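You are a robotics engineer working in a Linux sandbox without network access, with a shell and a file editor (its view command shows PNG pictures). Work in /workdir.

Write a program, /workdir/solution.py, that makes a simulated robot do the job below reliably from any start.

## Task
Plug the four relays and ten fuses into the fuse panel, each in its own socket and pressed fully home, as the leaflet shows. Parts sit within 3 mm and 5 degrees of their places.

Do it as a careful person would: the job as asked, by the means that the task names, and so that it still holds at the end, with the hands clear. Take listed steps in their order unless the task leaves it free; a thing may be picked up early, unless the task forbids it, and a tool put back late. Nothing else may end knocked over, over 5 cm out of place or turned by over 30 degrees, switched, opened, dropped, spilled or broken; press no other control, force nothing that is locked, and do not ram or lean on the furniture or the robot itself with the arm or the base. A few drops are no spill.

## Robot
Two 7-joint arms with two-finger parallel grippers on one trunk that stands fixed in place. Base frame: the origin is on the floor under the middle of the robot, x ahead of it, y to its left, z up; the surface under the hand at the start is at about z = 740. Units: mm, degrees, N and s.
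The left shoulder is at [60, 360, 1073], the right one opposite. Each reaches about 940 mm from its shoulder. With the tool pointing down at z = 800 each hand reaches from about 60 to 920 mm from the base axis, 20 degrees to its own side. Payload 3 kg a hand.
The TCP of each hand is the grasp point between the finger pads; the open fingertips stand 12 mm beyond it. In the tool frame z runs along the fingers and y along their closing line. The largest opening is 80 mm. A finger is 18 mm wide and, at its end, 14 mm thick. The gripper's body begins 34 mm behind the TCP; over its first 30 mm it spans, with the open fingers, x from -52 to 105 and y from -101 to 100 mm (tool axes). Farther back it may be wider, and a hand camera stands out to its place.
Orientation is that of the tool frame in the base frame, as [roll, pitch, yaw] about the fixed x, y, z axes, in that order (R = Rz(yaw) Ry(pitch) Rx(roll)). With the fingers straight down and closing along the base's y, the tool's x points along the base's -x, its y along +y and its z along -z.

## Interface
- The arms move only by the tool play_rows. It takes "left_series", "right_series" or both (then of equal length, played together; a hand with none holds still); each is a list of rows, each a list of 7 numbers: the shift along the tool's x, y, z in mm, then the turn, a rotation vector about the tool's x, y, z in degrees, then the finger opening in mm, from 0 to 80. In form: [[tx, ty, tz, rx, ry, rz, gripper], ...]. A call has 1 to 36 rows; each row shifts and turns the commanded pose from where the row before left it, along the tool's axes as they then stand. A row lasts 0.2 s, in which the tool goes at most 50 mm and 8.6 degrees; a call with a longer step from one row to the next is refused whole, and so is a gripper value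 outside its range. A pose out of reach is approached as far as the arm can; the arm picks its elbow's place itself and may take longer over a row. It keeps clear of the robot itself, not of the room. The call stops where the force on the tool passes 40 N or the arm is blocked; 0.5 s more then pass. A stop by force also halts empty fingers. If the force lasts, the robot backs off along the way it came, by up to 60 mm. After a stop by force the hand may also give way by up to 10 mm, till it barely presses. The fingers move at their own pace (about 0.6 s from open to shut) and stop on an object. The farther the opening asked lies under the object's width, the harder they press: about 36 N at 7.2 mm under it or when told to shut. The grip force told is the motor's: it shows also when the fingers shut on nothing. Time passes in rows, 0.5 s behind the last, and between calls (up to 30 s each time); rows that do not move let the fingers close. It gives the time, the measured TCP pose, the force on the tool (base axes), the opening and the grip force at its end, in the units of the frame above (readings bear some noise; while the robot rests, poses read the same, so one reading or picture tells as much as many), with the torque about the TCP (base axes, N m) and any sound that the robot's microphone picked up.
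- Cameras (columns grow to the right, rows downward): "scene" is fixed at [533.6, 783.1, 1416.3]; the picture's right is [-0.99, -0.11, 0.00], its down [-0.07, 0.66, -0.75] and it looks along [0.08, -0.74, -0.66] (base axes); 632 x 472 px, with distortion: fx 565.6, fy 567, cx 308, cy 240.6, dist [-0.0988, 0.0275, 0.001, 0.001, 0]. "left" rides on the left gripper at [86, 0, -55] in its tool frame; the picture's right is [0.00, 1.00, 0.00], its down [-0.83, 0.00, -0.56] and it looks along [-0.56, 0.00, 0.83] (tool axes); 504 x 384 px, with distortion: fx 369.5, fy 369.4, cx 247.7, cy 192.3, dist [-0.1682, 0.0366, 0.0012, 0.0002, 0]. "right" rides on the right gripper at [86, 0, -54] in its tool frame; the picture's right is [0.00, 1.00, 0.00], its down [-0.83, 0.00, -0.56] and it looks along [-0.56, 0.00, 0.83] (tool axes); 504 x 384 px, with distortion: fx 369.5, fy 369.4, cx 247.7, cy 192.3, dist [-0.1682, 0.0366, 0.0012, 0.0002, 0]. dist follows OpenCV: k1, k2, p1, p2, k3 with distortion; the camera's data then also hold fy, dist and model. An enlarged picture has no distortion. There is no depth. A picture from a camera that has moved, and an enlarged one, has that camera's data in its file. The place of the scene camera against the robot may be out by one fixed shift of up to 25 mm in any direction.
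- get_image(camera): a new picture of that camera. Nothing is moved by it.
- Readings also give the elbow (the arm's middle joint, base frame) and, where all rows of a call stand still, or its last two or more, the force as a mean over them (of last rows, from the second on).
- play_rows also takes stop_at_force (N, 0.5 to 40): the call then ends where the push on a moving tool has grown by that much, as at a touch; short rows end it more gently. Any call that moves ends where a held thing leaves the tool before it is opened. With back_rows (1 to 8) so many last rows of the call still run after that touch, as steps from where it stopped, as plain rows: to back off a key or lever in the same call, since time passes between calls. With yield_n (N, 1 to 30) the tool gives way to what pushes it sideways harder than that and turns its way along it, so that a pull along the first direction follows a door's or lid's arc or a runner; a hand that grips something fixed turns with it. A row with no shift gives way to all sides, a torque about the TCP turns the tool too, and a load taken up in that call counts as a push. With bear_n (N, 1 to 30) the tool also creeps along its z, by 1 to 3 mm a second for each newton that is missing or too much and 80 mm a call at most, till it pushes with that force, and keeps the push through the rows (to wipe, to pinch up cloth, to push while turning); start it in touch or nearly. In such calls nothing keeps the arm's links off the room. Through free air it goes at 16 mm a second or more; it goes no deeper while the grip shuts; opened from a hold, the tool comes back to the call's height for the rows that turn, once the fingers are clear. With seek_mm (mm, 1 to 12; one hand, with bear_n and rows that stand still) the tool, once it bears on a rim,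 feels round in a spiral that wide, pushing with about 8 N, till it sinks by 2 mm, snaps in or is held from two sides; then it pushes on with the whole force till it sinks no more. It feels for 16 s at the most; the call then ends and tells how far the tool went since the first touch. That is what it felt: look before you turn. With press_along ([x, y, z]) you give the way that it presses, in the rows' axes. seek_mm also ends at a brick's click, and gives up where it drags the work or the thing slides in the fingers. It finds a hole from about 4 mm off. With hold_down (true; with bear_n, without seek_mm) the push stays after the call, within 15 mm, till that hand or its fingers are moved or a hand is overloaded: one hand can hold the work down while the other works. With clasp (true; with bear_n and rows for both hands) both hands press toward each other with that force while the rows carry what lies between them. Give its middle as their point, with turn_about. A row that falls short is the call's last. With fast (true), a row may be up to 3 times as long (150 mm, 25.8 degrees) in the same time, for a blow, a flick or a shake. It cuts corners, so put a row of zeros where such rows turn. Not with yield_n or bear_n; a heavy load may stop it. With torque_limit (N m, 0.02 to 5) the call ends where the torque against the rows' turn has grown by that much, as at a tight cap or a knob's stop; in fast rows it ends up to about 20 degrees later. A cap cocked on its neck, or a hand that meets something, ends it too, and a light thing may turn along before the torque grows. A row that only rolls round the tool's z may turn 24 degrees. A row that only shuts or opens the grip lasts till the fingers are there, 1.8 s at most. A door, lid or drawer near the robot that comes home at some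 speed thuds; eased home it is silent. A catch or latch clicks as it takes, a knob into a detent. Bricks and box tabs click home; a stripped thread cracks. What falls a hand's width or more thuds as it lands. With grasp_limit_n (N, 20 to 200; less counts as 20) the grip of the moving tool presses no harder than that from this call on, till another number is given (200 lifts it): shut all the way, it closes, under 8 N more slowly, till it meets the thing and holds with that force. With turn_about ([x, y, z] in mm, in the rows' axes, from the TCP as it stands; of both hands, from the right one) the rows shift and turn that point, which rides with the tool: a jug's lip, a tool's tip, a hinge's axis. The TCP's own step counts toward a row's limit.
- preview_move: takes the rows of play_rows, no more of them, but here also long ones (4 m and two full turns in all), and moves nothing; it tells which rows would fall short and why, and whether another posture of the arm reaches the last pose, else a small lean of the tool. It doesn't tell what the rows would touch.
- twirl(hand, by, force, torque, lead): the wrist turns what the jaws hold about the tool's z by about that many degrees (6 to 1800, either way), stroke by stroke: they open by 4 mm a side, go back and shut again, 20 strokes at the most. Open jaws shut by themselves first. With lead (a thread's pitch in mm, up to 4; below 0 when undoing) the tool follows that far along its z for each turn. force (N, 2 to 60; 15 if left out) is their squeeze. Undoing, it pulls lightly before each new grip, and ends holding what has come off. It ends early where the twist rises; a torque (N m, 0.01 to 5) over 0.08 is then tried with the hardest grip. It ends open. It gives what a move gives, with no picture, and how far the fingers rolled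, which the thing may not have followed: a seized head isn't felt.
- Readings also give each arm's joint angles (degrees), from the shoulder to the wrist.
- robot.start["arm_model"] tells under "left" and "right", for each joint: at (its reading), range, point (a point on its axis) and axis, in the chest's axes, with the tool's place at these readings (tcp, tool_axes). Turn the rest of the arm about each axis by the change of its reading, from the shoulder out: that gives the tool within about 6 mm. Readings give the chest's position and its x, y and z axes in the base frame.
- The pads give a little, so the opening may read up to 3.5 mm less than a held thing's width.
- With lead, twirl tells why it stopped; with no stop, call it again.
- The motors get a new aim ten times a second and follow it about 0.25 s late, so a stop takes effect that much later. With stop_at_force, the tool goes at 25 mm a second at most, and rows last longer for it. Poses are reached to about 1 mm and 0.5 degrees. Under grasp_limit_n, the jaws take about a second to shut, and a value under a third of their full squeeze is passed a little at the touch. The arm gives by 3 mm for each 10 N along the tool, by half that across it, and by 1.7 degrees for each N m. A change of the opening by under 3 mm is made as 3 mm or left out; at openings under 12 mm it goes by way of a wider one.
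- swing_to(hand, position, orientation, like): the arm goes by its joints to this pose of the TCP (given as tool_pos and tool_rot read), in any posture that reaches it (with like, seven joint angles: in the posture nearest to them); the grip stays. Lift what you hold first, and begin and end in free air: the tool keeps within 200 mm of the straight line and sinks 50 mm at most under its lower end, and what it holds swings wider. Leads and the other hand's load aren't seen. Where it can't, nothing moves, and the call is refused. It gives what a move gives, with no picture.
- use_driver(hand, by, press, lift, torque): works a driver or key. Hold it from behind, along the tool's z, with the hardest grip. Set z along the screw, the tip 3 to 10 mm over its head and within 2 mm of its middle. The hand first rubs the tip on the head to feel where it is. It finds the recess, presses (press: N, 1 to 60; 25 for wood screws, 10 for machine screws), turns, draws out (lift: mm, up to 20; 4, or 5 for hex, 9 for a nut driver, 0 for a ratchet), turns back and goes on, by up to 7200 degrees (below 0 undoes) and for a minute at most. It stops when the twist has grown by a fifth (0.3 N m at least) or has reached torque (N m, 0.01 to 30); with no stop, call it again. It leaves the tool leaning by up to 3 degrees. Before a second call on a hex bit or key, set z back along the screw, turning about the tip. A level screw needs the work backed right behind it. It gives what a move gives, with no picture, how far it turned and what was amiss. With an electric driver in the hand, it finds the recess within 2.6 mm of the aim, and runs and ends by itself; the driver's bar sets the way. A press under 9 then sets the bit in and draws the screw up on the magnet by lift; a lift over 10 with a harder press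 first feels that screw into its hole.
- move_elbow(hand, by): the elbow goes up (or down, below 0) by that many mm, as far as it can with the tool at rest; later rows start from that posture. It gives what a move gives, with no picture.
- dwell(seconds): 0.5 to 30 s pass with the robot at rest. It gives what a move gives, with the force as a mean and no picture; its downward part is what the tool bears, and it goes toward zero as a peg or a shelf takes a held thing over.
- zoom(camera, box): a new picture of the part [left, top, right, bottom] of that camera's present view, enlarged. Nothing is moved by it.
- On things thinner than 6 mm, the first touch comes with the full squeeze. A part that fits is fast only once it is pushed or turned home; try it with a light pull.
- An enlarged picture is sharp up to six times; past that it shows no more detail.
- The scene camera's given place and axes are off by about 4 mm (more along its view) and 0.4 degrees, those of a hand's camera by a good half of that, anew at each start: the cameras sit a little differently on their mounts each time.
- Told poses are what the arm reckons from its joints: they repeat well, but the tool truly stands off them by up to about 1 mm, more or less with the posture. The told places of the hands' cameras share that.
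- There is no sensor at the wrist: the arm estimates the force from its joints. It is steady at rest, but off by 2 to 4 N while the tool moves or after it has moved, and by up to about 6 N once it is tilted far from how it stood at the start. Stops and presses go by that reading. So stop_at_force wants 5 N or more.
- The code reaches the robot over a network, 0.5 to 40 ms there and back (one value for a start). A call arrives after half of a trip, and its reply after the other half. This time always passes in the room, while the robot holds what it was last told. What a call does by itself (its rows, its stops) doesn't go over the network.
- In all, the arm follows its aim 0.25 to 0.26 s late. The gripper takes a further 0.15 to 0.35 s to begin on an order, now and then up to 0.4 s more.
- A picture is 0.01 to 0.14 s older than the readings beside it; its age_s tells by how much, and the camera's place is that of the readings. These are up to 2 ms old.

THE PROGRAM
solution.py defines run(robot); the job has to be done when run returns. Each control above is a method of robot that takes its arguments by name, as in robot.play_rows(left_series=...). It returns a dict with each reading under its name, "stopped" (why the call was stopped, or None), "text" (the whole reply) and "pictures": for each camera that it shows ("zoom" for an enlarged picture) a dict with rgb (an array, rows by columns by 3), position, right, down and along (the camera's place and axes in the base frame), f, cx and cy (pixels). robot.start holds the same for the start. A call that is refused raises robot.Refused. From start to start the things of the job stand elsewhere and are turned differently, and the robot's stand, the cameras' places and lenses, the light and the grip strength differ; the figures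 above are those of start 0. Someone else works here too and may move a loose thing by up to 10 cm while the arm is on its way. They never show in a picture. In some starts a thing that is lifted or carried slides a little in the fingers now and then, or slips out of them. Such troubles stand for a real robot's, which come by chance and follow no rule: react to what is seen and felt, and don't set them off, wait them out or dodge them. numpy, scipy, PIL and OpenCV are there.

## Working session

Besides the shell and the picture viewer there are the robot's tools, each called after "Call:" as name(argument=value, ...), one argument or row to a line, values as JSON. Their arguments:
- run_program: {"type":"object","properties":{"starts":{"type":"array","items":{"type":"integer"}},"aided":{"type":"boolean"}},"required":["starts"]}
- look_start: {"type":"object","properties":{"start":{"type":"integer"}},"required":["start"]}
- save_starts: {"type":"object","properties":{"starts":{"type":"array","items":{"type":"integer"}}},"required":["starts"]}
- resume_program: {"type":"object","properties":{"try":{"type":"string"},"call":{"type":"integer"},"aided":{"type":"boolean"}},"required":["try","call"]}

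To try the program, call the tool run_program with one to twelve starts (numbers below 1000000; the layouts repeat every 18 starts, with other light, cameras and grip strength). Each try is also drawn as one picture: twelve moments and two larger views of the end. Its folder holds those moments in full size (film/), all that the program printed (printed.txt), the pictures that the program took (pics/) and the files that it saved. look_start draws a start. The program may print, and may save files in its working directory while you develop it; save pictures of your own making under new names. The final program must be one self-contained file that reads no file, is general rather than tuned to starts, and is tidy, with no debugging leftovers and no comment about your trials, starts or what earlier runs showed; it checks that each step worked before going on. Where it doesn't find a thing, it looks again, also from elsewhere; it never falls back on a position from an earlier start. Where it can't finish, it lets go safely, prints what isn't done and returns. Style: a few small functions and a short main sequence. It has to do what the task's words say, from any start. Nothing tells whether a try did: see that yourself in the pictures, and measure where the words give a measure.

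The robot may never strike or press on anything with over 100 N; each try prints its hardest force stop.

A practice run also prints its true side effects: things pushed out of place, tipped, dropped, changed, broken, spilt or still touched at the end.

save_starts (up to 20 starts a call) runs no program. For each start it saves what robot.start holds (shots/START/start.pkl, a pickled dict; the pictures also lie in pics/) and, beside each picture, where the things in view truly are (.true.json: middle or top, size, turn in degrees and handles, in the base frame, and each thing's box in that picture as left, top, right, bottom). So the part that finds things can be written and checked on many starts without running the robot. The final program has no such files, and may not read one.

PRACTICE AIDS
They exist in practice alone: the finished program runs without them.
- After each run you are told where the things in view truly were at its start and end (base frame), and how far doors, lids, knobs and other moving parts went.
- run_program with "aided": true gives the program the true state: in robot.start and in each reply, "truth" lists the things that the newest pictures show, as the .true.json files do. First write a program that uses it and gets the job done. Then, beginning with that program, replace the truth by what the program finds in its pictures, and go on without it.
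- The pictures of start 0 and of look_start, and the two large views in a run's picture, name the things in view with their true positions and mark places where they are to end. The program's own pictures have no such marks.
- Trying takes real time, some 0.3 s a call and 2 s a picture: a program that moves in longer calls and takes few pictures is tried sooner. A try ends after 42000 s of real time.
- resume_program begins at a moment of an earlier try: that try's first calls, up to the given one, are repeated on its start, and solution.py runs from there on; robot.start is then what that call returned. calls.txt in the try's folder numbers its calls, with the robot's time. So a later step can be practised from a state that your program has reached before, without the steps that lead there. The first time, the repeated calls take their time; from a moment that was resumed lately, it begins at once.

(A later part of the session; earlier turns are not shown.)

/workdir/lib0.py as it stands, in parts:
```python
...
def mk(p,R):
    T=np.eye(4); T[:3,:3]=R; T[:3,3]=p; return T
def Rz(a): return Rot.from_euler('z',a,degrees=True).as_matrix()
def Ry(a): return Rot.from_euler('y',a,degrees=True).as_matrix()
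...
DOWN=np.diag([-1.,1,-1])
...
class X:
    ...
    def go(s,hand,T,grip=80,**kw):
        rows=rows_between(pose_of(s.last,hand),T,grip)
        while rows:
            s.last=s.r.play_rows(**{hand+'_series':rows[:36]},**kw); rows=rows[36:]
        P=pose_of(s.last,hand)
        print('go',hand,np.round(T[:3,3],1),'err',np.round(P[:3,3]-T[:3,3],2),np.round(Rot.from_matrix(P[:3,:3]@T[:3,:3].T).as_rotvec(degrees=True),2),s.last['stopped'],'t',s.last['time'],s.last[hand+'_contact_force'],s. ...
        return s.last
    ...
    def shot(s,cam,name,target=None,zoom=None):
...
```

View /workdir/tmp/v.png

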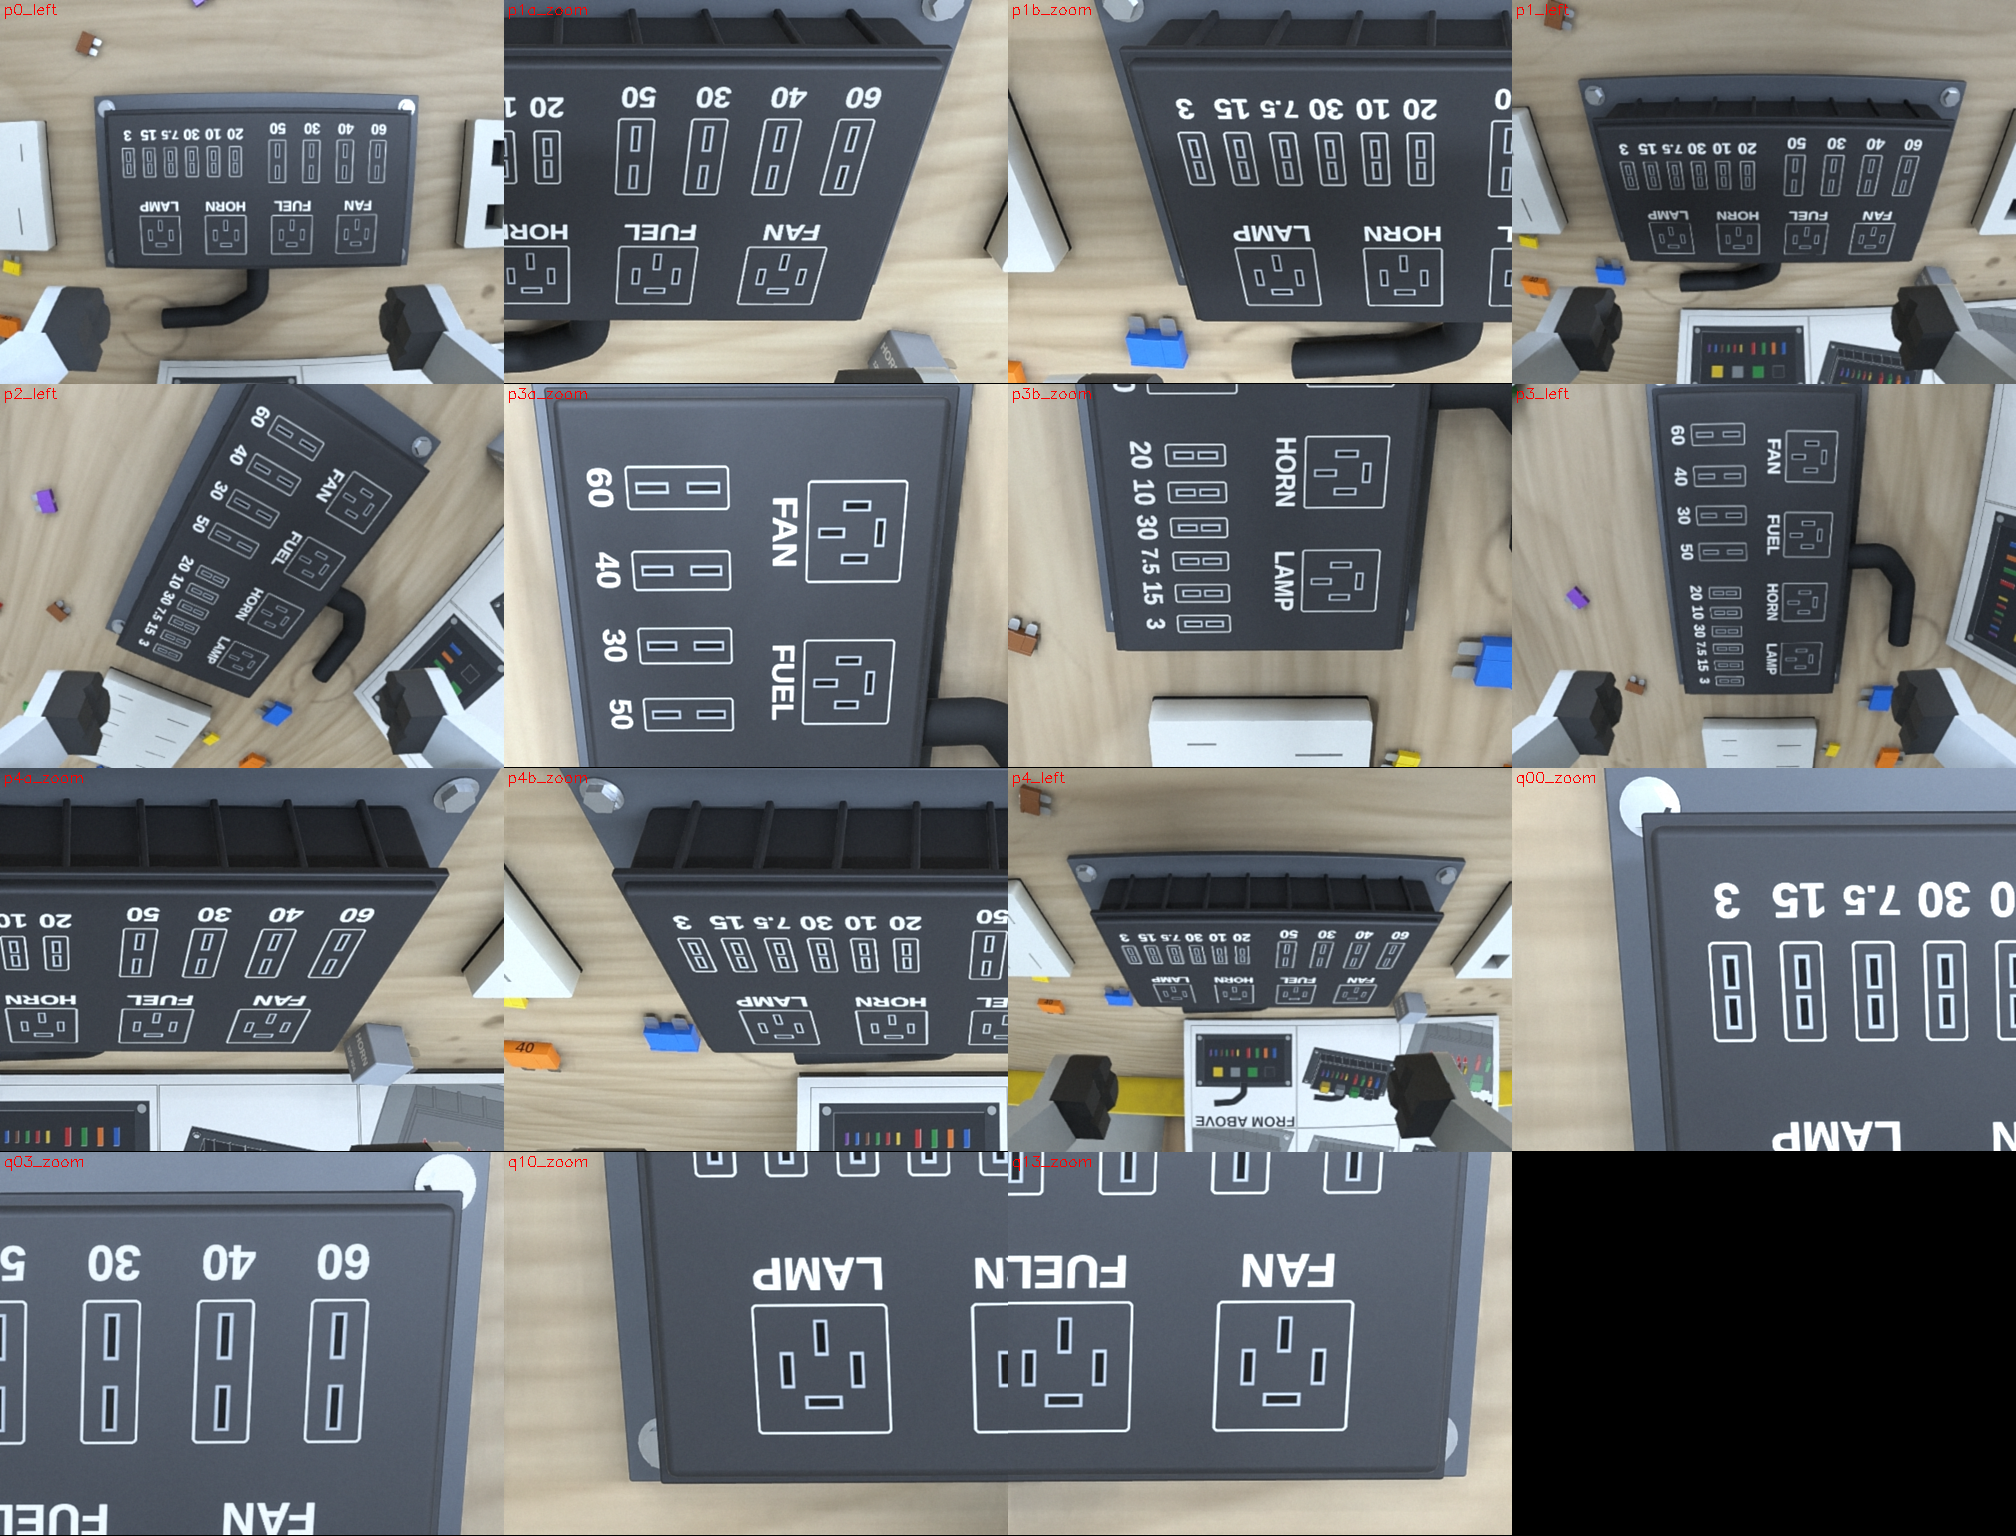

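View /workdir/tmp/v2.png

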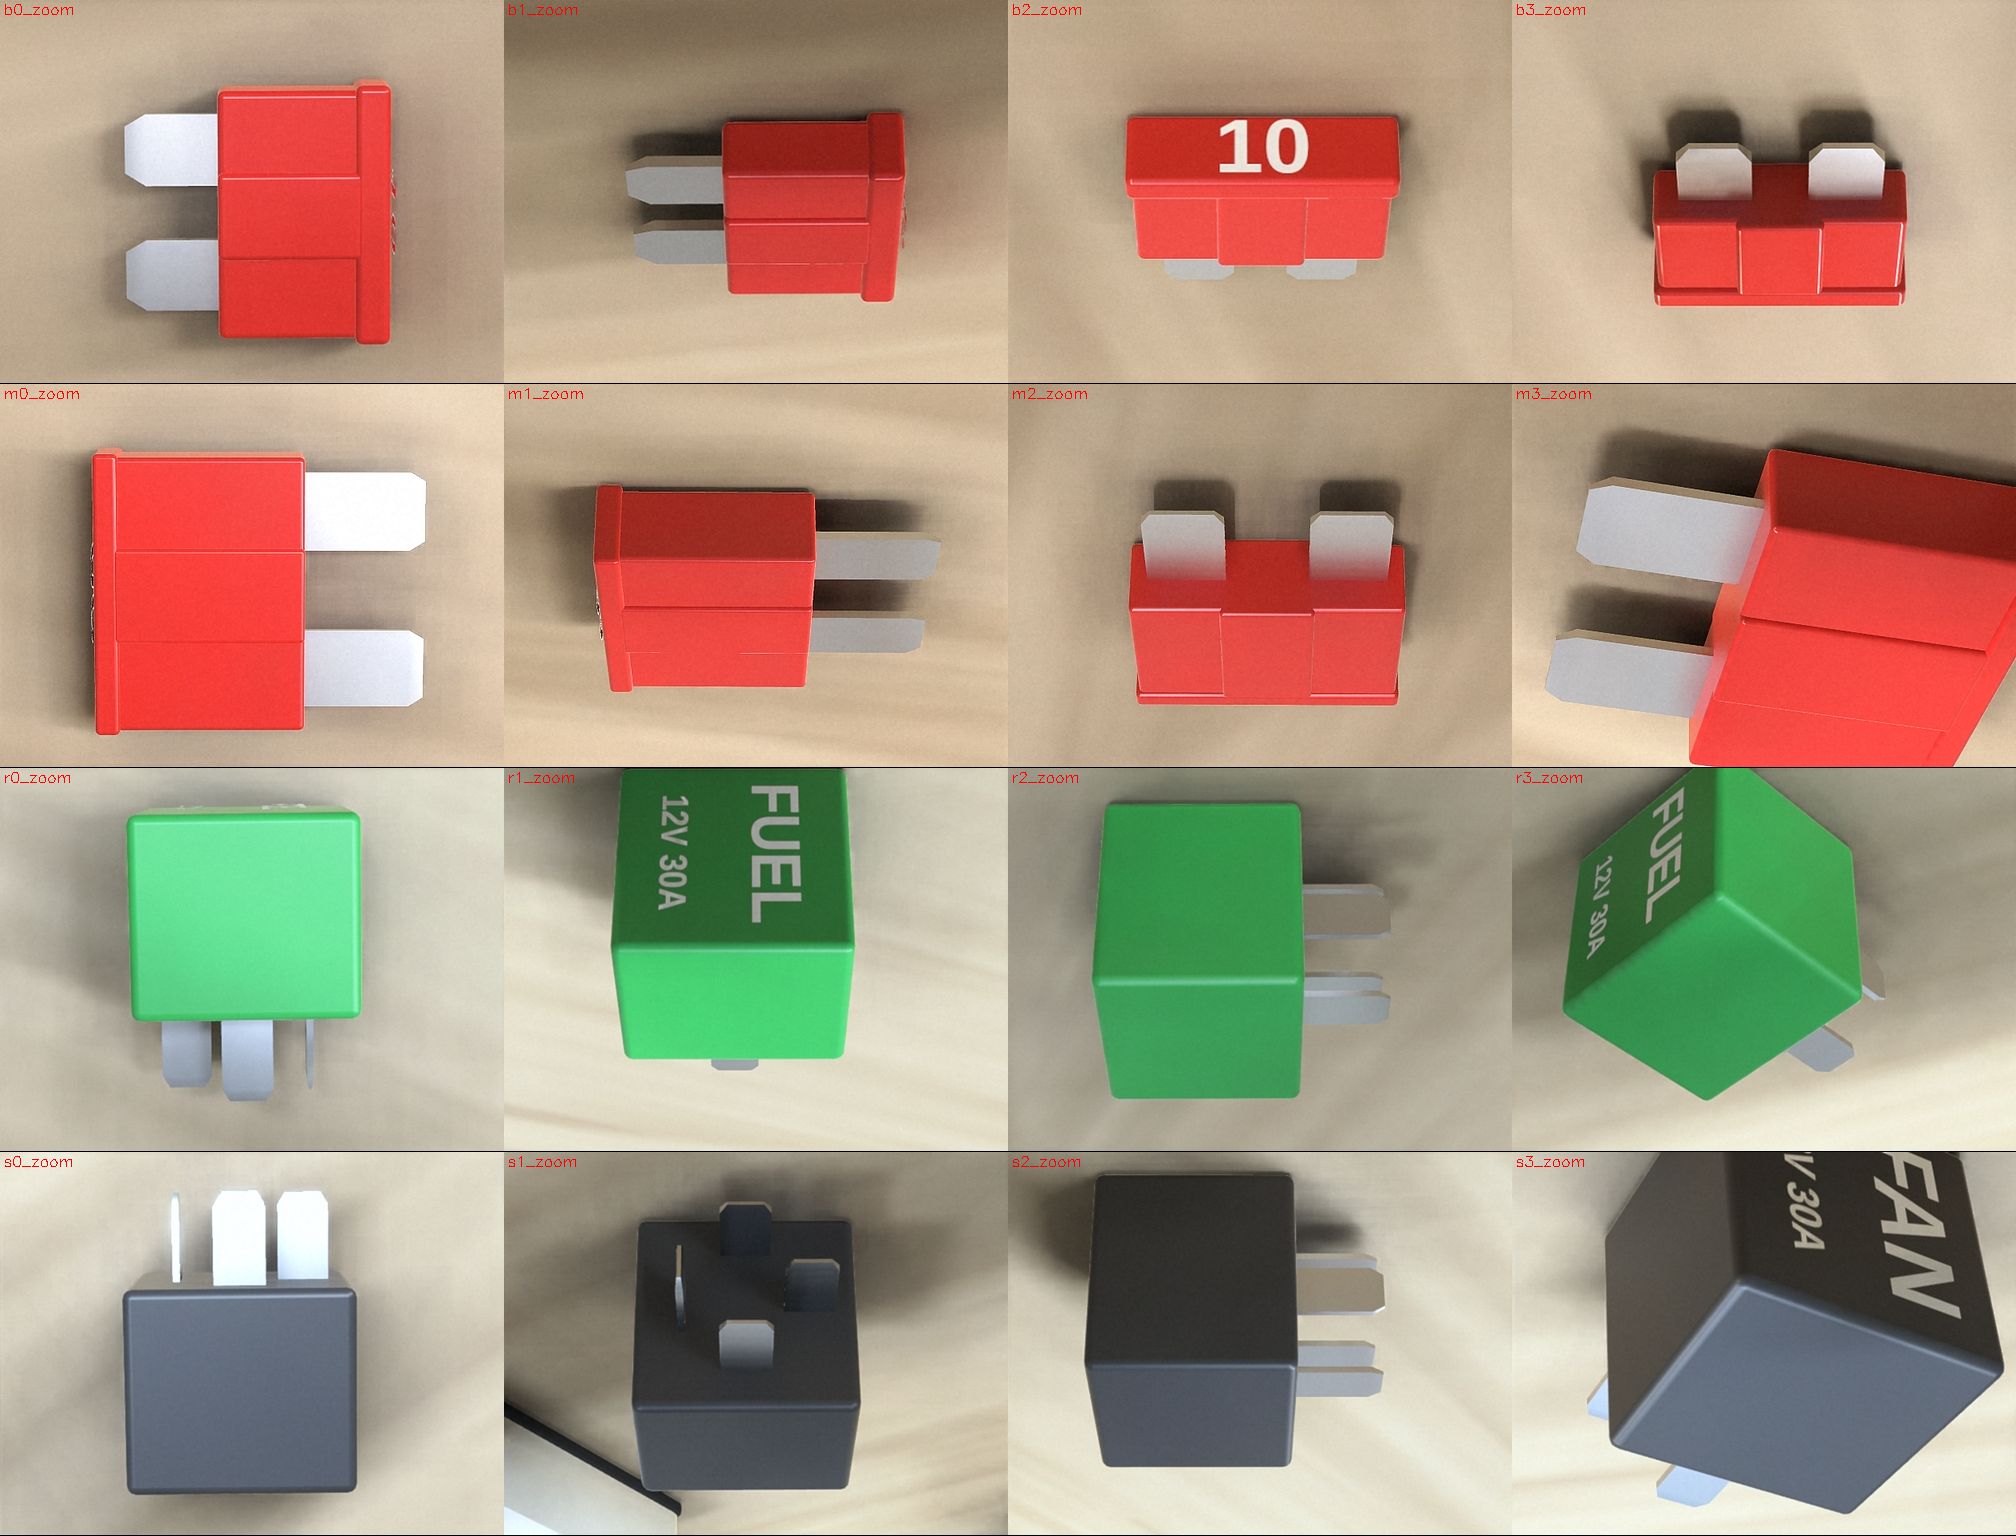

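```bash
cd /workdir; cat > tmp/ortho.py <<'E'
import pickle,numpy as np,cv2,sys
D='runs/005_start8/'
def load(n):
    r=pickle.load(open(D+n+'.pkl','rb')); return list(r['pictures'].values())[0]
def proj(p,X):
    d=X-p['position']; z=d@p['along']; x=d@p['right']/z; y=d@p['down']/z
    if 'dist' in p:
        k1,k2,p1,p2,k3=p['dist']; r=x*x+y*y; k=1+k1*r+k2*r*r
        x,y=x*k+2*p1*x*y+p2*(r+2*x*x),y*k+p1*(r+2*y*y)+2*p2*x*y
    return np.stack([p['cx']+p['f']*x,p['cy']+p.get('fy',p['f'])*y],-1)
def ortho(p,z,s=4,x0=585,y0=90,hx=95,hy=160):
    xs=x0+hx-(np.arange(2*hx*s)+.5)/s; ys=y0+hy-(np.arange(2*hy*s)+.5)/s
    X=np.stack(np.broadcast_arrays(xs[:,None],ys[None,:],z),-1)
    uv=proj(p,X).astype(np.float32)
    return cv2.remap(p['rgb'],uv[...,0],uv[...,1],cv2.INTER_LINEAR)
if __name__=='__main__':
    P=[load(f'p{k}') for k in range(5)]
    for z in np.arange(776,796,2):
        O=[ortho(p,z,2).mean(2).astype(np.float32)[70:310,100:540] for p in P]
        print(z,[np.round(cv2.phaseCorrelate(O[0],o)[0],1)/2 for o in O[1:]])
E
python3 tmp/ortho.py
```

```text
776 [array([ 0.75, -7.6 ]), array([ 5.35, -0.9 ]), array([3.7 , 2.35]), array([ -0.1 , -17.15])]
778 [array([ 1.4 , -6.35]), array([ 4.4 , -0.75]), array([2.8, 2. ]), array([ -0.15, -14.8 ])]
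780 [array([ 1.35, -5.3 ]), array([ 3.4, -0.5]), array([1.8, 1.6]), array([  0.05, -12.95])]
782 [array([ 1.3 , -4.25]), array([ 2.35, -0.3 ]), array([0.85, 1.15]), array([ 1.55, -9.95])]
784 [array([ 1.25, -3.2 ]), array([ 1.35, -0.15]), array([-0.1 ,  0.75]), array([ 1.45, -7.5 ])]
786 [array([ 1.3 , -2.15]), array([0.35, 0.1 ]), array([-1.  ,  0.35]), array([ 1.35, -5.05])]
788 [array([ 1.3, -1.1]), array([-0.65,  0.3 ]), array([-1.95, -0.05]), array([ 1.3, -2.5])]
790 [array([ 1.25, -0.  ]), array([-1.7 ,  0.45]), array([-2.9 , -0.45]), array([1.2, 0.1])]
792 [array([1.2 , 1.05]), array([-2.7,  0.7]), array([-3.85, -0.85]), array([1.  , 2.65])]
794 [array([1.15, 2.15]), array([-3.7,  0.8]), array([-4.85, -1.25]), array([0.55, 5.45])]
```

```bash
cd /workdir; cat > tmp/o2.py <<'E'
import sys; sys.path.insert(0,'tmp')
from ortho import *
acc=np.zeros((190*6,320*6,3)); w=np.zeros((190*6,320*6,1))
for i in range(2):
  for j in range(4):
    p=load(f'q{i}{j}'); o=ortho(p,788,6); m=(o.sum(2,keepdims=True)>0)*1.; m=cv2.erode(m,np.ones((5,5)))[...,None]; acc+=o*m; w+=m
o=(acc/np.maximum(w,1)).astype(np.uint8)
o=np.where(w>0,o,ortho(load('p0'),788,6))
o=o[:,:,::-1].copy()
for y in range(-150,151,10): cv2.line(o,((160-y)*6,0),((160-y)*6,15),(0,0,255)); cv2.putText(o,str(y),((160-y)*6-10,28),0,.4,(0,0,255))
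for x in range(-90,91,10): cv2.line(o,(0,(95-x)*6),(15,(95-x)*6),(0,0,255)); cv2.putText(o,str(x),(18,(95-x)*6+4),0,.4,(0,0,255))
cv2.imwrite('tmp/v.png',o)
E
python3 tmp/o2.py
```

```text
(no output)
```

View /workdir/tmp/v.png

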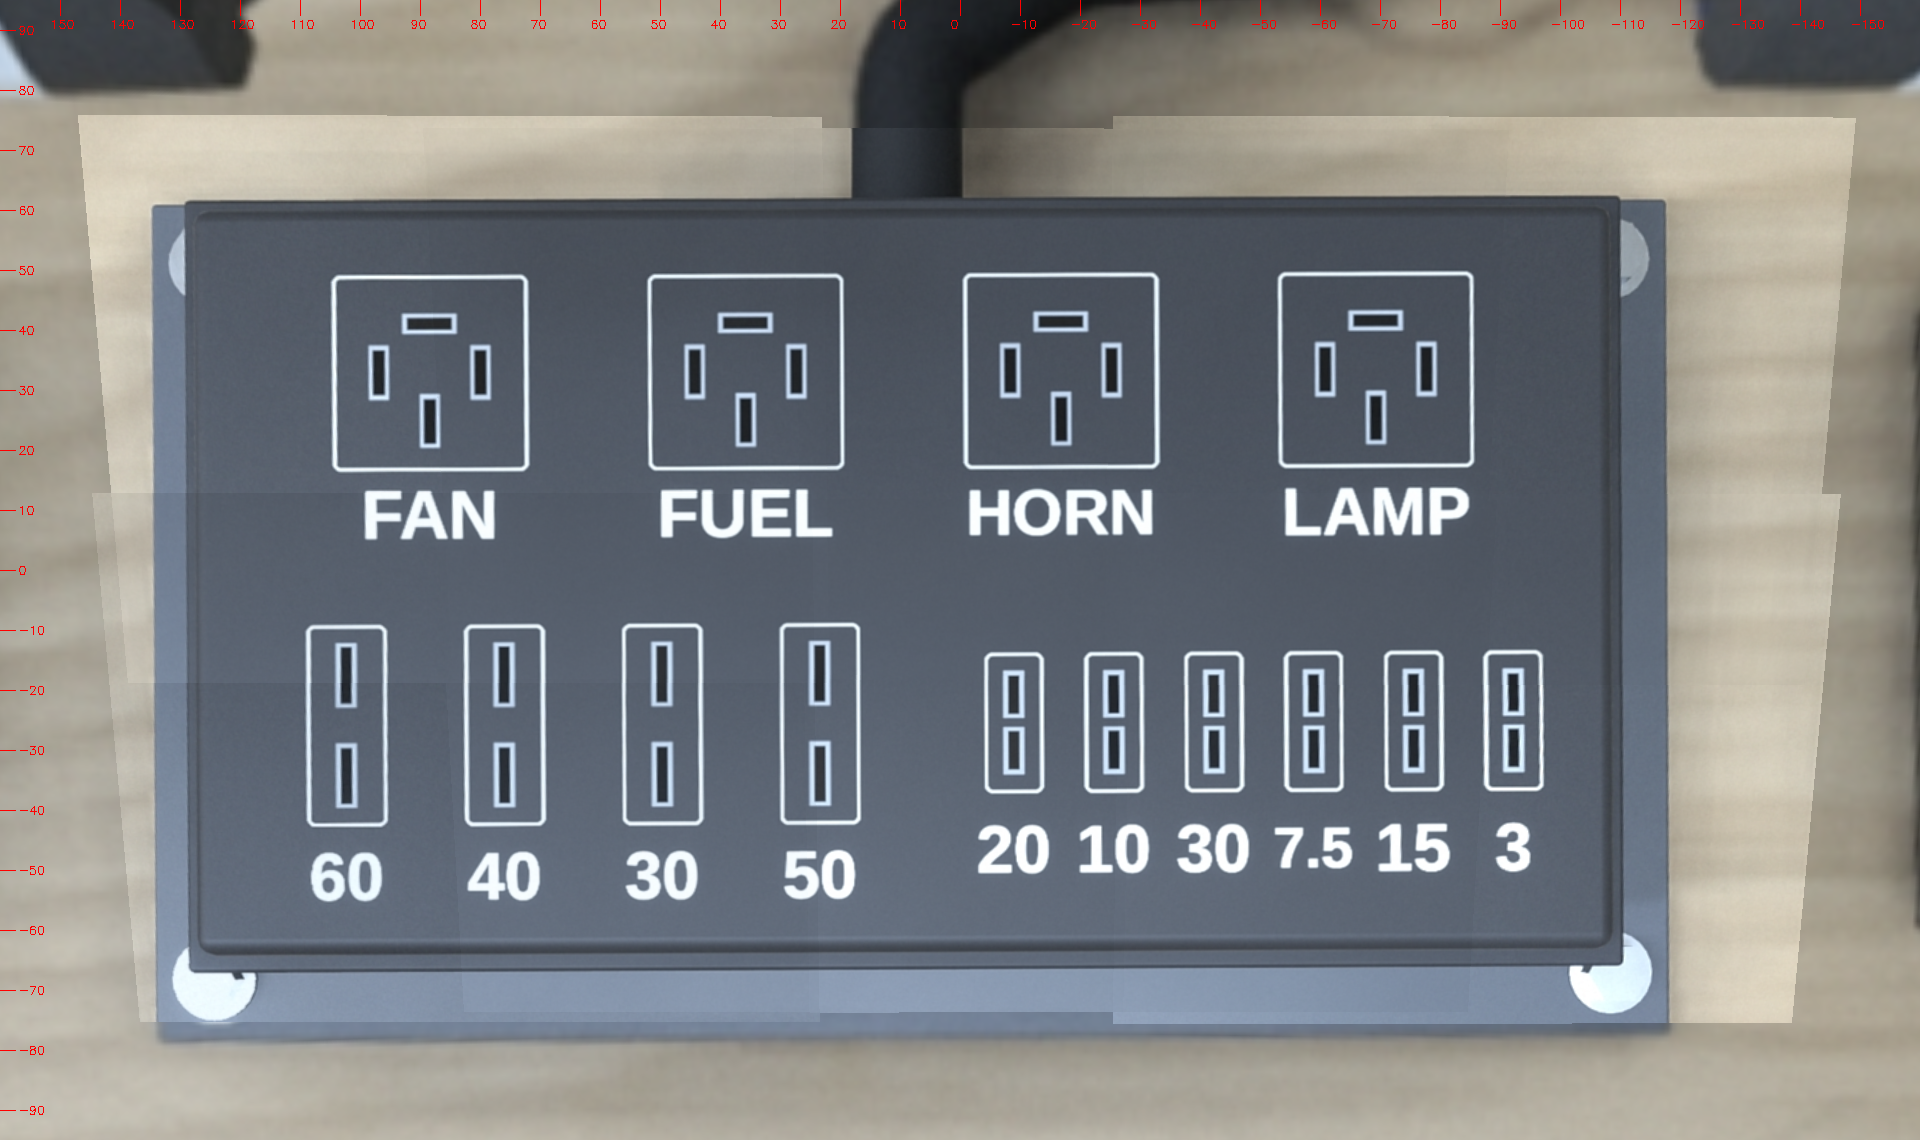

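```bash
cd /workdir; cat > tmp/ba.py <<'E'
import sys; sys.path.insert(0,'tmp')
from ortho import *
from scipy.optimize import least_squares
from scipy.spatial.transform import Rotation as Rot
from scipy.ndimage import map_coordinates, gaussian_filter1d
groups=[['p0']+[f'q{i}{j}' for i in range(2) for j in range(4)]]+[[f'p{k}',f'p{k}a',f'p{k}b'] for k in range(1,5)]
pics=[(g,load(n),n) for g,ns in enumerate(groups) for n in ns]
def T6(v):
    T=np.eye(4);T[:3,:3]=Rot.from_rotvec(v[3:],degrees=True).as_matrix();T[:3,3]=v[:3];return T
def cam(p,he,dv):
    C=np.eye(4);C[:3,:3]=Rot.from_matrix(np.stack([p['right'],p['down'],p['along']],1)).as_matrix();C[:3,3]=p['position']
    C=C@T6(he)@T6(dv); q=dict(p); q['position']=C[:3,3];q['right'],q['down'],q['along']=C[:3,:3].T; return q
# layout: per group x, y0, pitch, hx, hy
L0=np.array([35,79.5,53,16,16, -24,93.5,26.5,16.6,6.5, -24,-18.5,16.7,11.5,4.8])
def model(L):
    P=[];Tn=[]
    for g,n in enumerate((4,4,6)):
        x,y0,pt,hx,hy=L[5*g:5*g+5]
        for i in range(n):
            for s in (-1,1):
                for t in np.linspace(-.75,.75,7): P.append([x+t*hx,y0-pt*i+s*hy,0]);Tn.append([1,0,0])
                for t in np.linspace(-.6,.6,5): P.append([x+s*hx,y0-pt*i+t*hy,0]);Tn.append([0,1,0])
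    return np.array(P),np.array(Tn,float)
def unpack(v): return v[:15],v[15:21],v[21:27],v[27:].reshape(-1,6)
v=np.r_[L0,[583.5,99.5,788,0,0,0],np.zeros(6),np.zeros(30)]
def uvn(v,g,p):
    L,pp,he,dv=unpack(v);P,Tn=model(L);T=T6(pp);X=P@T[:3,:3].T+T[:3,3];q=cam(p,he,dv[g])
    a=proj(q,X);b=proj(q,X+Tn@T[:3,:3].T)-a;c=proj(q,X+np.cross(Tn,[0,0,1]))-a;n=np.stack([-b[:,1],b[:,0]],1);n/=np.linalg.norm(n,axis=1)[:,None]
    return a,n,np.abs((c*n).sum(1))
for it,reach in enumerate([3,2.5,2,1.5,1,1,1]):
    obs=[]
    for g,p,name in pics:
        if it<2 and 'dist' not in p and name[0]=='q': obs.append(None);continue
        a,n,sc=uvn(v,g,p);G=p['rgb'].astype(float).mean(2)
        s=np.linspace(-1,1,61);S=a[:,None]+n[:,None]*(s[None]*np.maximum(reach*sc,2.5)[:,None])[...,None]
        pr=gaussian_filter1d(map_coordinates(G,[S[...,1],S[...,0]],order=1),2.5,axis=1)
        k=pr.argmax(1);ok=(k>3)&(k<57)&(S.min((1,2))>1)&(S[...,0].max(1)<502)&(S[...,1].max(1)<381)&(pr.max(1)-pr.min(1)>25)
        w=np.clip(pr-(pr.max(1)*.5+pr.min(1)*.5)[:,None],0,None)*(np.abs(np.arange(61)[None]-k[:,None])<14);m=(S*w[...,None]).sum(1)/(w.sum(1)[:,None]+1e-9)
        obs.append((m,ok))
    def res(v):
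        out=[]
        for (g,p,name),o in zip(pics,obs):
            if o is None: continue
            a,n,sc=uvn(v,g,p);r=((o[0]-a)*n).sum(1)[o[1]]/.3;out.append(np.sign(r)*np.sqrt(np.log1p(r*r))*.3)
        L,pp,he,dv=unpack(v)
        out+=[(he/[2.5,2.5,2.5,.25,.25,.25]),(dv/[.4,.4,.4,.05,.05,.05]).ravel(),[(L[1]-1.5*L[2])*100,(L[0]-35)*100],pp[3:5]*30]
        return np.concatenate(out)
    r=least_squares(res,v,max_nfev=15);v=r.x
    np.set_printoptions(precision=3,suppress=True,linewidth=150)
    print(it,r.cost,len(r.fun))
print(*unpack(v),sep='\n')
for (g,p,name),o in zip(pics,obs):
    a,n,sc=uvn(v,g,p);d=(o[0]-a)[o[1]];r=((o[0]-a)*n).sum(1)[o[1]];nn=n[o[1]]
    print(name,o[1].sum(),np.median(np.abs(r)).round(3),np.linalg.lstsq(nn[np.abs(r)<1],r[np.abs(r)<1],rcond=None)[0])
pickle.dump(v,open('tmp/ba8.pkl','wb'))
E
time python3 tmp/ba.py
```

```text
0 92.70432677267998 2973
1 51.97482228013811 3197
2 68.20603526269812 3997
3 68.43550553076902 3999
4 68.80980825383674 4005
5 68.80977728054424 4005
6 68.80948490818707 4005
[ 35.     78.345  52.23   15.899  15.882 -23.292  92.414  26.118  16.391   6.341 -23.259 -18.076  16.564  11.359   4.582]
[584.219  99.707 790.621   0.033  -0.003   0.072]
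[ 1.352  2.173 -0.647  0.079  0.028  0.168]
[[-0.585 -0.01   0.032 -0.006 -0.077  0.004]
 [ 0.272  0.07   0.101  0.014  0.022 -0.028]
 [-0.005  0.012 -0.177 -0.014  0.01   0.013]
 [-0.017  0.146 -0.03  -0.026 -0.016  0.054]
 [ 0.37  -0.161  0.057  0.035  0.063 -0.035]]
p0 336 0.364 [-0.362 -0.298]
q00 107 0.141 [-0.105  0.131]
q01 135 0.083 [0.102 0.063]
q02 111 0.071 [ 0.096 -0.023]
q03 83 0.092 [0.127 0.035]
q10 66 0.148 [ 0.401 -0.073]
q11 98 0.088 [-0.106 -0.06 ]
q12 92 0.076 [-0.067  0.009]
q13 73 0.089 [-0.069  0.008]
p1 322 0.253 [-0.253 -0.259]
p1a 195 0.073 [0.056 0.097]
p1b 215 0.069 [0.059 0.023]
p2 336 0.263 [-0.244 -0.302]
p2a 179 0.083 [0.139 0.094]
p2b 223 0.068 [-0.028  0.075]
p3 330 0.235 [-0.164 -0.251]
p3a 144 0.075 [-0.03   0.098]
p3b 201 0.093 [0.117 0.051]
p4 283 0.134 [ 0.093 -0.42 ]
p4a 211 0.099 [0.032 0.024]
p4b 225 0.085 [-0.083  0.098]
real	1m22.165s
user	1m25.786s
sys	0m0.292s
```

```bash
cd /workdir; cat lib0.py > solution.py; cat >> solution.py <<'E'
def run(robot):
    x=X(robot)
    h='left'
    def pr(tag):
        r=x.last; print(tag,r['time'],r[h+'_tool_pos'],r[h+'_tool_rot'],r[h+'_contact_force'],r[h+'_grip_width'],r[h+'_grip_force'],r['stopped'])
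    def rows(rs,**k): x.last=robot.play_rows(**{h+'_series':rs},**k)
    x.go('right',mk([450,-450,1050],DOWN))
    T=mk([585,100,830],Rz(90)@DOWN)
    x.go(h,T,0); pr('a')
    for i in range(2): rows([[0,0,0,0,0,0,0]]); pr('zero')
    for i in range(3): x.go(h,T,0); pr('again')
    for i in range(4): rows([[0.3,0,0,0,0,0,0]]); pr('+.3x')
    for i in range(4): rows([[-0.3,0,0,0,0,0,0]]); pr('-.3x')
    for i in range(3): rows([[0,0.3,0,0,0,0,0]]); pr('+.3y')
    for i in range(3): rows([[0,-0.3,0,0,0,0,0]]); pr('-.3y')
    x.last=robot.dwell(seconds=2); pr('dwell')
    for i in range(3): rows([[0,0,5,0,0,0,0]]); pr('down5')
    rows([[0,0,2,0,0,0,0]]*15,stop_at_force=5); pr('touch'); print(x.last['text'])
    for i in range(2): rows([[0,0,0,0,0,0,0]]*2); pr('zero')
    for i in range(4): rows([[0,0,1,0,0,0,0]]+[[0]*7]*2); pr('push')
    rows([[0,0,0,0,0,0,0]]*5,bear_n=25); pr('bear'); print(x.last['text'])
    rows([[0,0,0,0,0,0,0]]*2); pr('zero')
    rows([[0,0,-10,0,0,0,0]]*4); pr('up')
    x.go(h,mk([440,130,830],Rz(0)@DOWN),0)
    x.go(h,mk([440,130,765],Rz(0)@DOWN),0)
    rows([[0,0,2,0,0,0,0]]*15,stop_at_force=5); pr('touch table')
    for i in range(4): rows([[0,0,1,0,0,0,0]]+[[0]*7]*2); pr('push')
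    x.go(h,mk([440,130,950],Rz(0)@DOWN),80)
    R=Ry(-80)@Rz(180)@DOWN
    e=Rot.from_matrix(R).as_euler('xyz',degrees=True)
    t=time.time()
    try:
        x.last=robot.swing_to(hand=h,position=[480,130,900],orientation=e.tolist()); pr('swing'); print(x.last['text'],time.time()-t)
    except robot.Refused as ex: print('refused',ex)
    print(robot.preview_move(left_series=[[-100,0,40,0,0,0,40]])['text'])
    x.go(h,mk([480,130,800],R),40)
    x.go(h,mk([515,130,800],R),40)
    x.shot(h,'a')
    x.shot('scene','s')
    x.go(h,mk([515,130,900],R),40)
    for yaw in (90,-90):
      e=Rot.from_matrix(Rz(yaw)@Ry(-10)@DOWN).as_euler('xyz',degrees=True)
      try:
        x.last=robot.swing_to(hand=h,position=[560,130,880],orientation=e.tolist()); pr('swing'); print(x.last[h+'_joint angles'],time.time()-t)
        x.shot(h,f'b{yaw}')
      except robot.Refused as ex: print('refused',ex)
E
```

```text
(no output)
```

Call:
run_program(
  starts=[8],
)

```text
start 8: the program ran to its end; ended at 65 s after 54 calls; force stops 0; side effects: none; picture: runs/006_start8/film.png
truly, at the start (base frame, mm): black relay middle [580.0, 471.0, 754.0], turned 147.0 degrees; green relay middle [390.0, 239.0, 754.0], turned 24.0 degrees; grey relay middle [719.0, 278.0, 754.0], turned 79.0 degrees; yellow relay middle [690.0, 479.0, 754.0], turned -63.0 degrees; blue maxi fuse middle [706.0, -67.0, 744.0], turned 175.0 degrees; orange maxi fuse middle [743.0, -167.0, 744.0], turned -8.0 degrees; green maxi fuse middle [648.0, -290.0, 744.0], turned -157.0 degrees; red maxi fuse middle [452.0, -292.0, 744.0], turned 101.0 degrees; yellow blade fuse middle [666.0, -147.0, 743.0], turned 166.0 degrees; red blade fuse middle [392.0, -83.0, 743.0], turned -104.0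 degrees; green blade fuse middle [459.0, -220.0, 743.0], turned -84.0 degrees; brown blade fuse middle [459.0, -49.0, 743.0], turned 66.0 degrees; purple blade fuse middle [417.0, 50.0, 743.0], turned -146.0 degrees; fuse holder middle [585.0, -175.0, 749.0], turned -90.0 degrees; relay holder middle [585.0, 355.0, 749.0], turned -90.0 degrees; leaflet middle [860.0, 213.0, 873.0], turned -89.0 degrees
truly, at the end (base frame, mm): black relay middle [580.0, 471.0, 754.0], turned 147.0 degrees; green relay middle [390.0, 239.0, 754.0], turned 24.0 degrees; grey relay middle [719.0, 278.0, 754.0], turned 79.0 degrees; yellow relay middle [690.0, 479.0, 754.0], turned -63.0 degrees; blue maxi fuse middle [706.0, -67.0, 744.0], turned 175.0 degrees; orange maxi fuse middle [743.0, -167.0, 744.0], turned -8.0 degrees; green maxi fuse middle [648.0, -290.0, 744.0], turned -157.0 degrees; red maxi fuse middle [452.0, -292.0, 744.0], turned 101.0 degrees; yellow blade fuse middle [666.0, -147.0, 743.0], turned 166.0 degrees; red blade fuse middle [392.0, -83.0, 743.0], turned -104.0 degrees; green blade fuse middle [459.0, -220.0, 743.0], turned -84.0 degrees; brown blade fuse middle [459.0, -49.0, 743.0], turned 66.0 degrees; blue blade fuse middle [577.0, -291.0, 743.0], turned 66.0 degrees; purple blade fuse middle [417.0, 50.0, 743.0], turned -146.0 degrees; relay holder middle [585.0, 355.0, 749.0], turned -90.0 degrees; leaflet middle [860.0, 213.0, 873.0], turned -89.0 degrees
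ne t 39.9 [1.6, -1.1, 0.0] [26.7, 11.4, 4.2, 148.0, -1.5, 20.5, 32.3] []
go left [440. 130. 765.] err [-0.4 -0.7  0.1] [ 0.3 -0.1  0.1] None t 40.8 [-0.8, -1.3, 0.6] [28.7, 22.9, 1.7, 145.5, -4.8, 11.7, 35.1] []
touch table 43.1 [440.2, 130.1, 752.2] [179.7, 0.1, -179.9] [0.4, -0.2, 1.5] 0.0 24.9 stopped in row 9 (left hand): the force on the tool changed by as much as was asked; the commanded pose now lies on the row's line, as far along as the tool got
push 44.2 [440.2, 130.1, 752.2] [179.8, 0.1, -179.9] [0.2, -0.1, 3.5] 0.0 25.1 None
push 45.3 [440.2, 130.1, 752.2] [179.8, 0.1, -179.9] [-0.6, 0.6, 6.2] 0.0 24.7 None
push 46.4 [440.2, 130.1, 752.2] [179.8, 0.0, -179.9] [-1.3, 1.0, 8.9] 0.0 25.1 None
push 47.5 [440.2, 130.1, 752.2] [179.8, 0.0, -179.9] [-2.0, 1.6, 11.6] 0.0 24.4 None
go left [440. 130. 950.] err [-0.2 -0.2 -4.4] [ 0.  -0.2  0.1] None t 49.0 [0.7, -0.9, -0.6] [26.0, -6.4, 5.3, 146.8, 0.7, 39.3, 30.8] []
swing 52.9 [480.2, 129.8, 900.2] [179.1, -79.8, 1.0] [-2.3, -0.3, -0.6] 79.8 0.0 None
time: 52.9
left_tool_pos: [480.2, 129.8, 900.2]
left_tool_rot: [179.1, -79.8, 1.0]
left_contact_force: [-2.3, -0.3, -0.6]
left_wrist_torque: [0.17, -0.18, 0.09]
left_grip_width: 79.8
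left_grip_force: 0.0
left_joint angles: [52.9, 9.9, -10.0, 154.9, -133.8, 67.7, -9.8]
left_elbow: [152.0, 261.0, 1370.1]
right_tool_pos: [449.7, -449.7, 1050.0]
right_tool_rot: [180.0, 0.0, -179.9]
right_contact_force: [0.7, -2.2, 1.0]
right_wrist_torque: [0.26, -0.18, -0.09]
right_grip_width: 80.0
right_grip_force: 0.0
right_joint angles: [-1.6, -25.0, -10.9, 147.1, -5.5, 57.6, -8.6]
right_elbow: [-0.0, -374.0, 1394.0]
chest position: [0.1, -0.0, 1072.9]
chest axes: [[1.0, 0.0, 0.0], [0.0, 1.0, 0.0], [0.0, 0.0, 1.0]] 2.2492339611053467
every row is in reach
go left [480. 130. 800.] err [-0.5  0.3 -0.7] [ 0.03 -0.3   0.1 ] None t 54.0 [-2.3, 0.9, 0.4] [54.9, 31.3, -8.7, 147.3, -132.8, 75.8, 1.8] []
go left [515. 130. 800.] err [-1.7 -0.2  1. ] [-0.02 -0.2  -0.2 ] None t 54.7 [-9.1, -0.7, 3.7] [52.6, 32.3, -10.7, 143.5, -136.6, 72.9, 0.9] []
go left [515. 130. 900.] err [ 2.6  0.6 -0.9] [ 0.16  0.1  -0.21] None t 56.0 [-1.9, 0.5, 0.3] [51.9, 13.2, -13.3, 149.8, -137.8, 64.7, -9.6] []
swing 60.9 [560.2, 129.5, 879.8] [180.0, 9.9, -90.1] [-1.1, -0.4, 1.2] 39.8 0.1 None
[92.3, 46.1, -68.4, 121.0, 43.4, 53.3, 88.6] 9.125447988510132
swing 64.8 [559.7, 129.8, 879.6] [179.8, 10.1, 89.9] [0.8, -1.2, 0.7] 39.8 0.0 None
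[126.4, -67.7, -99.3, 124.5, -71.6, 60.9, -25.3] 12.95745587348938
```

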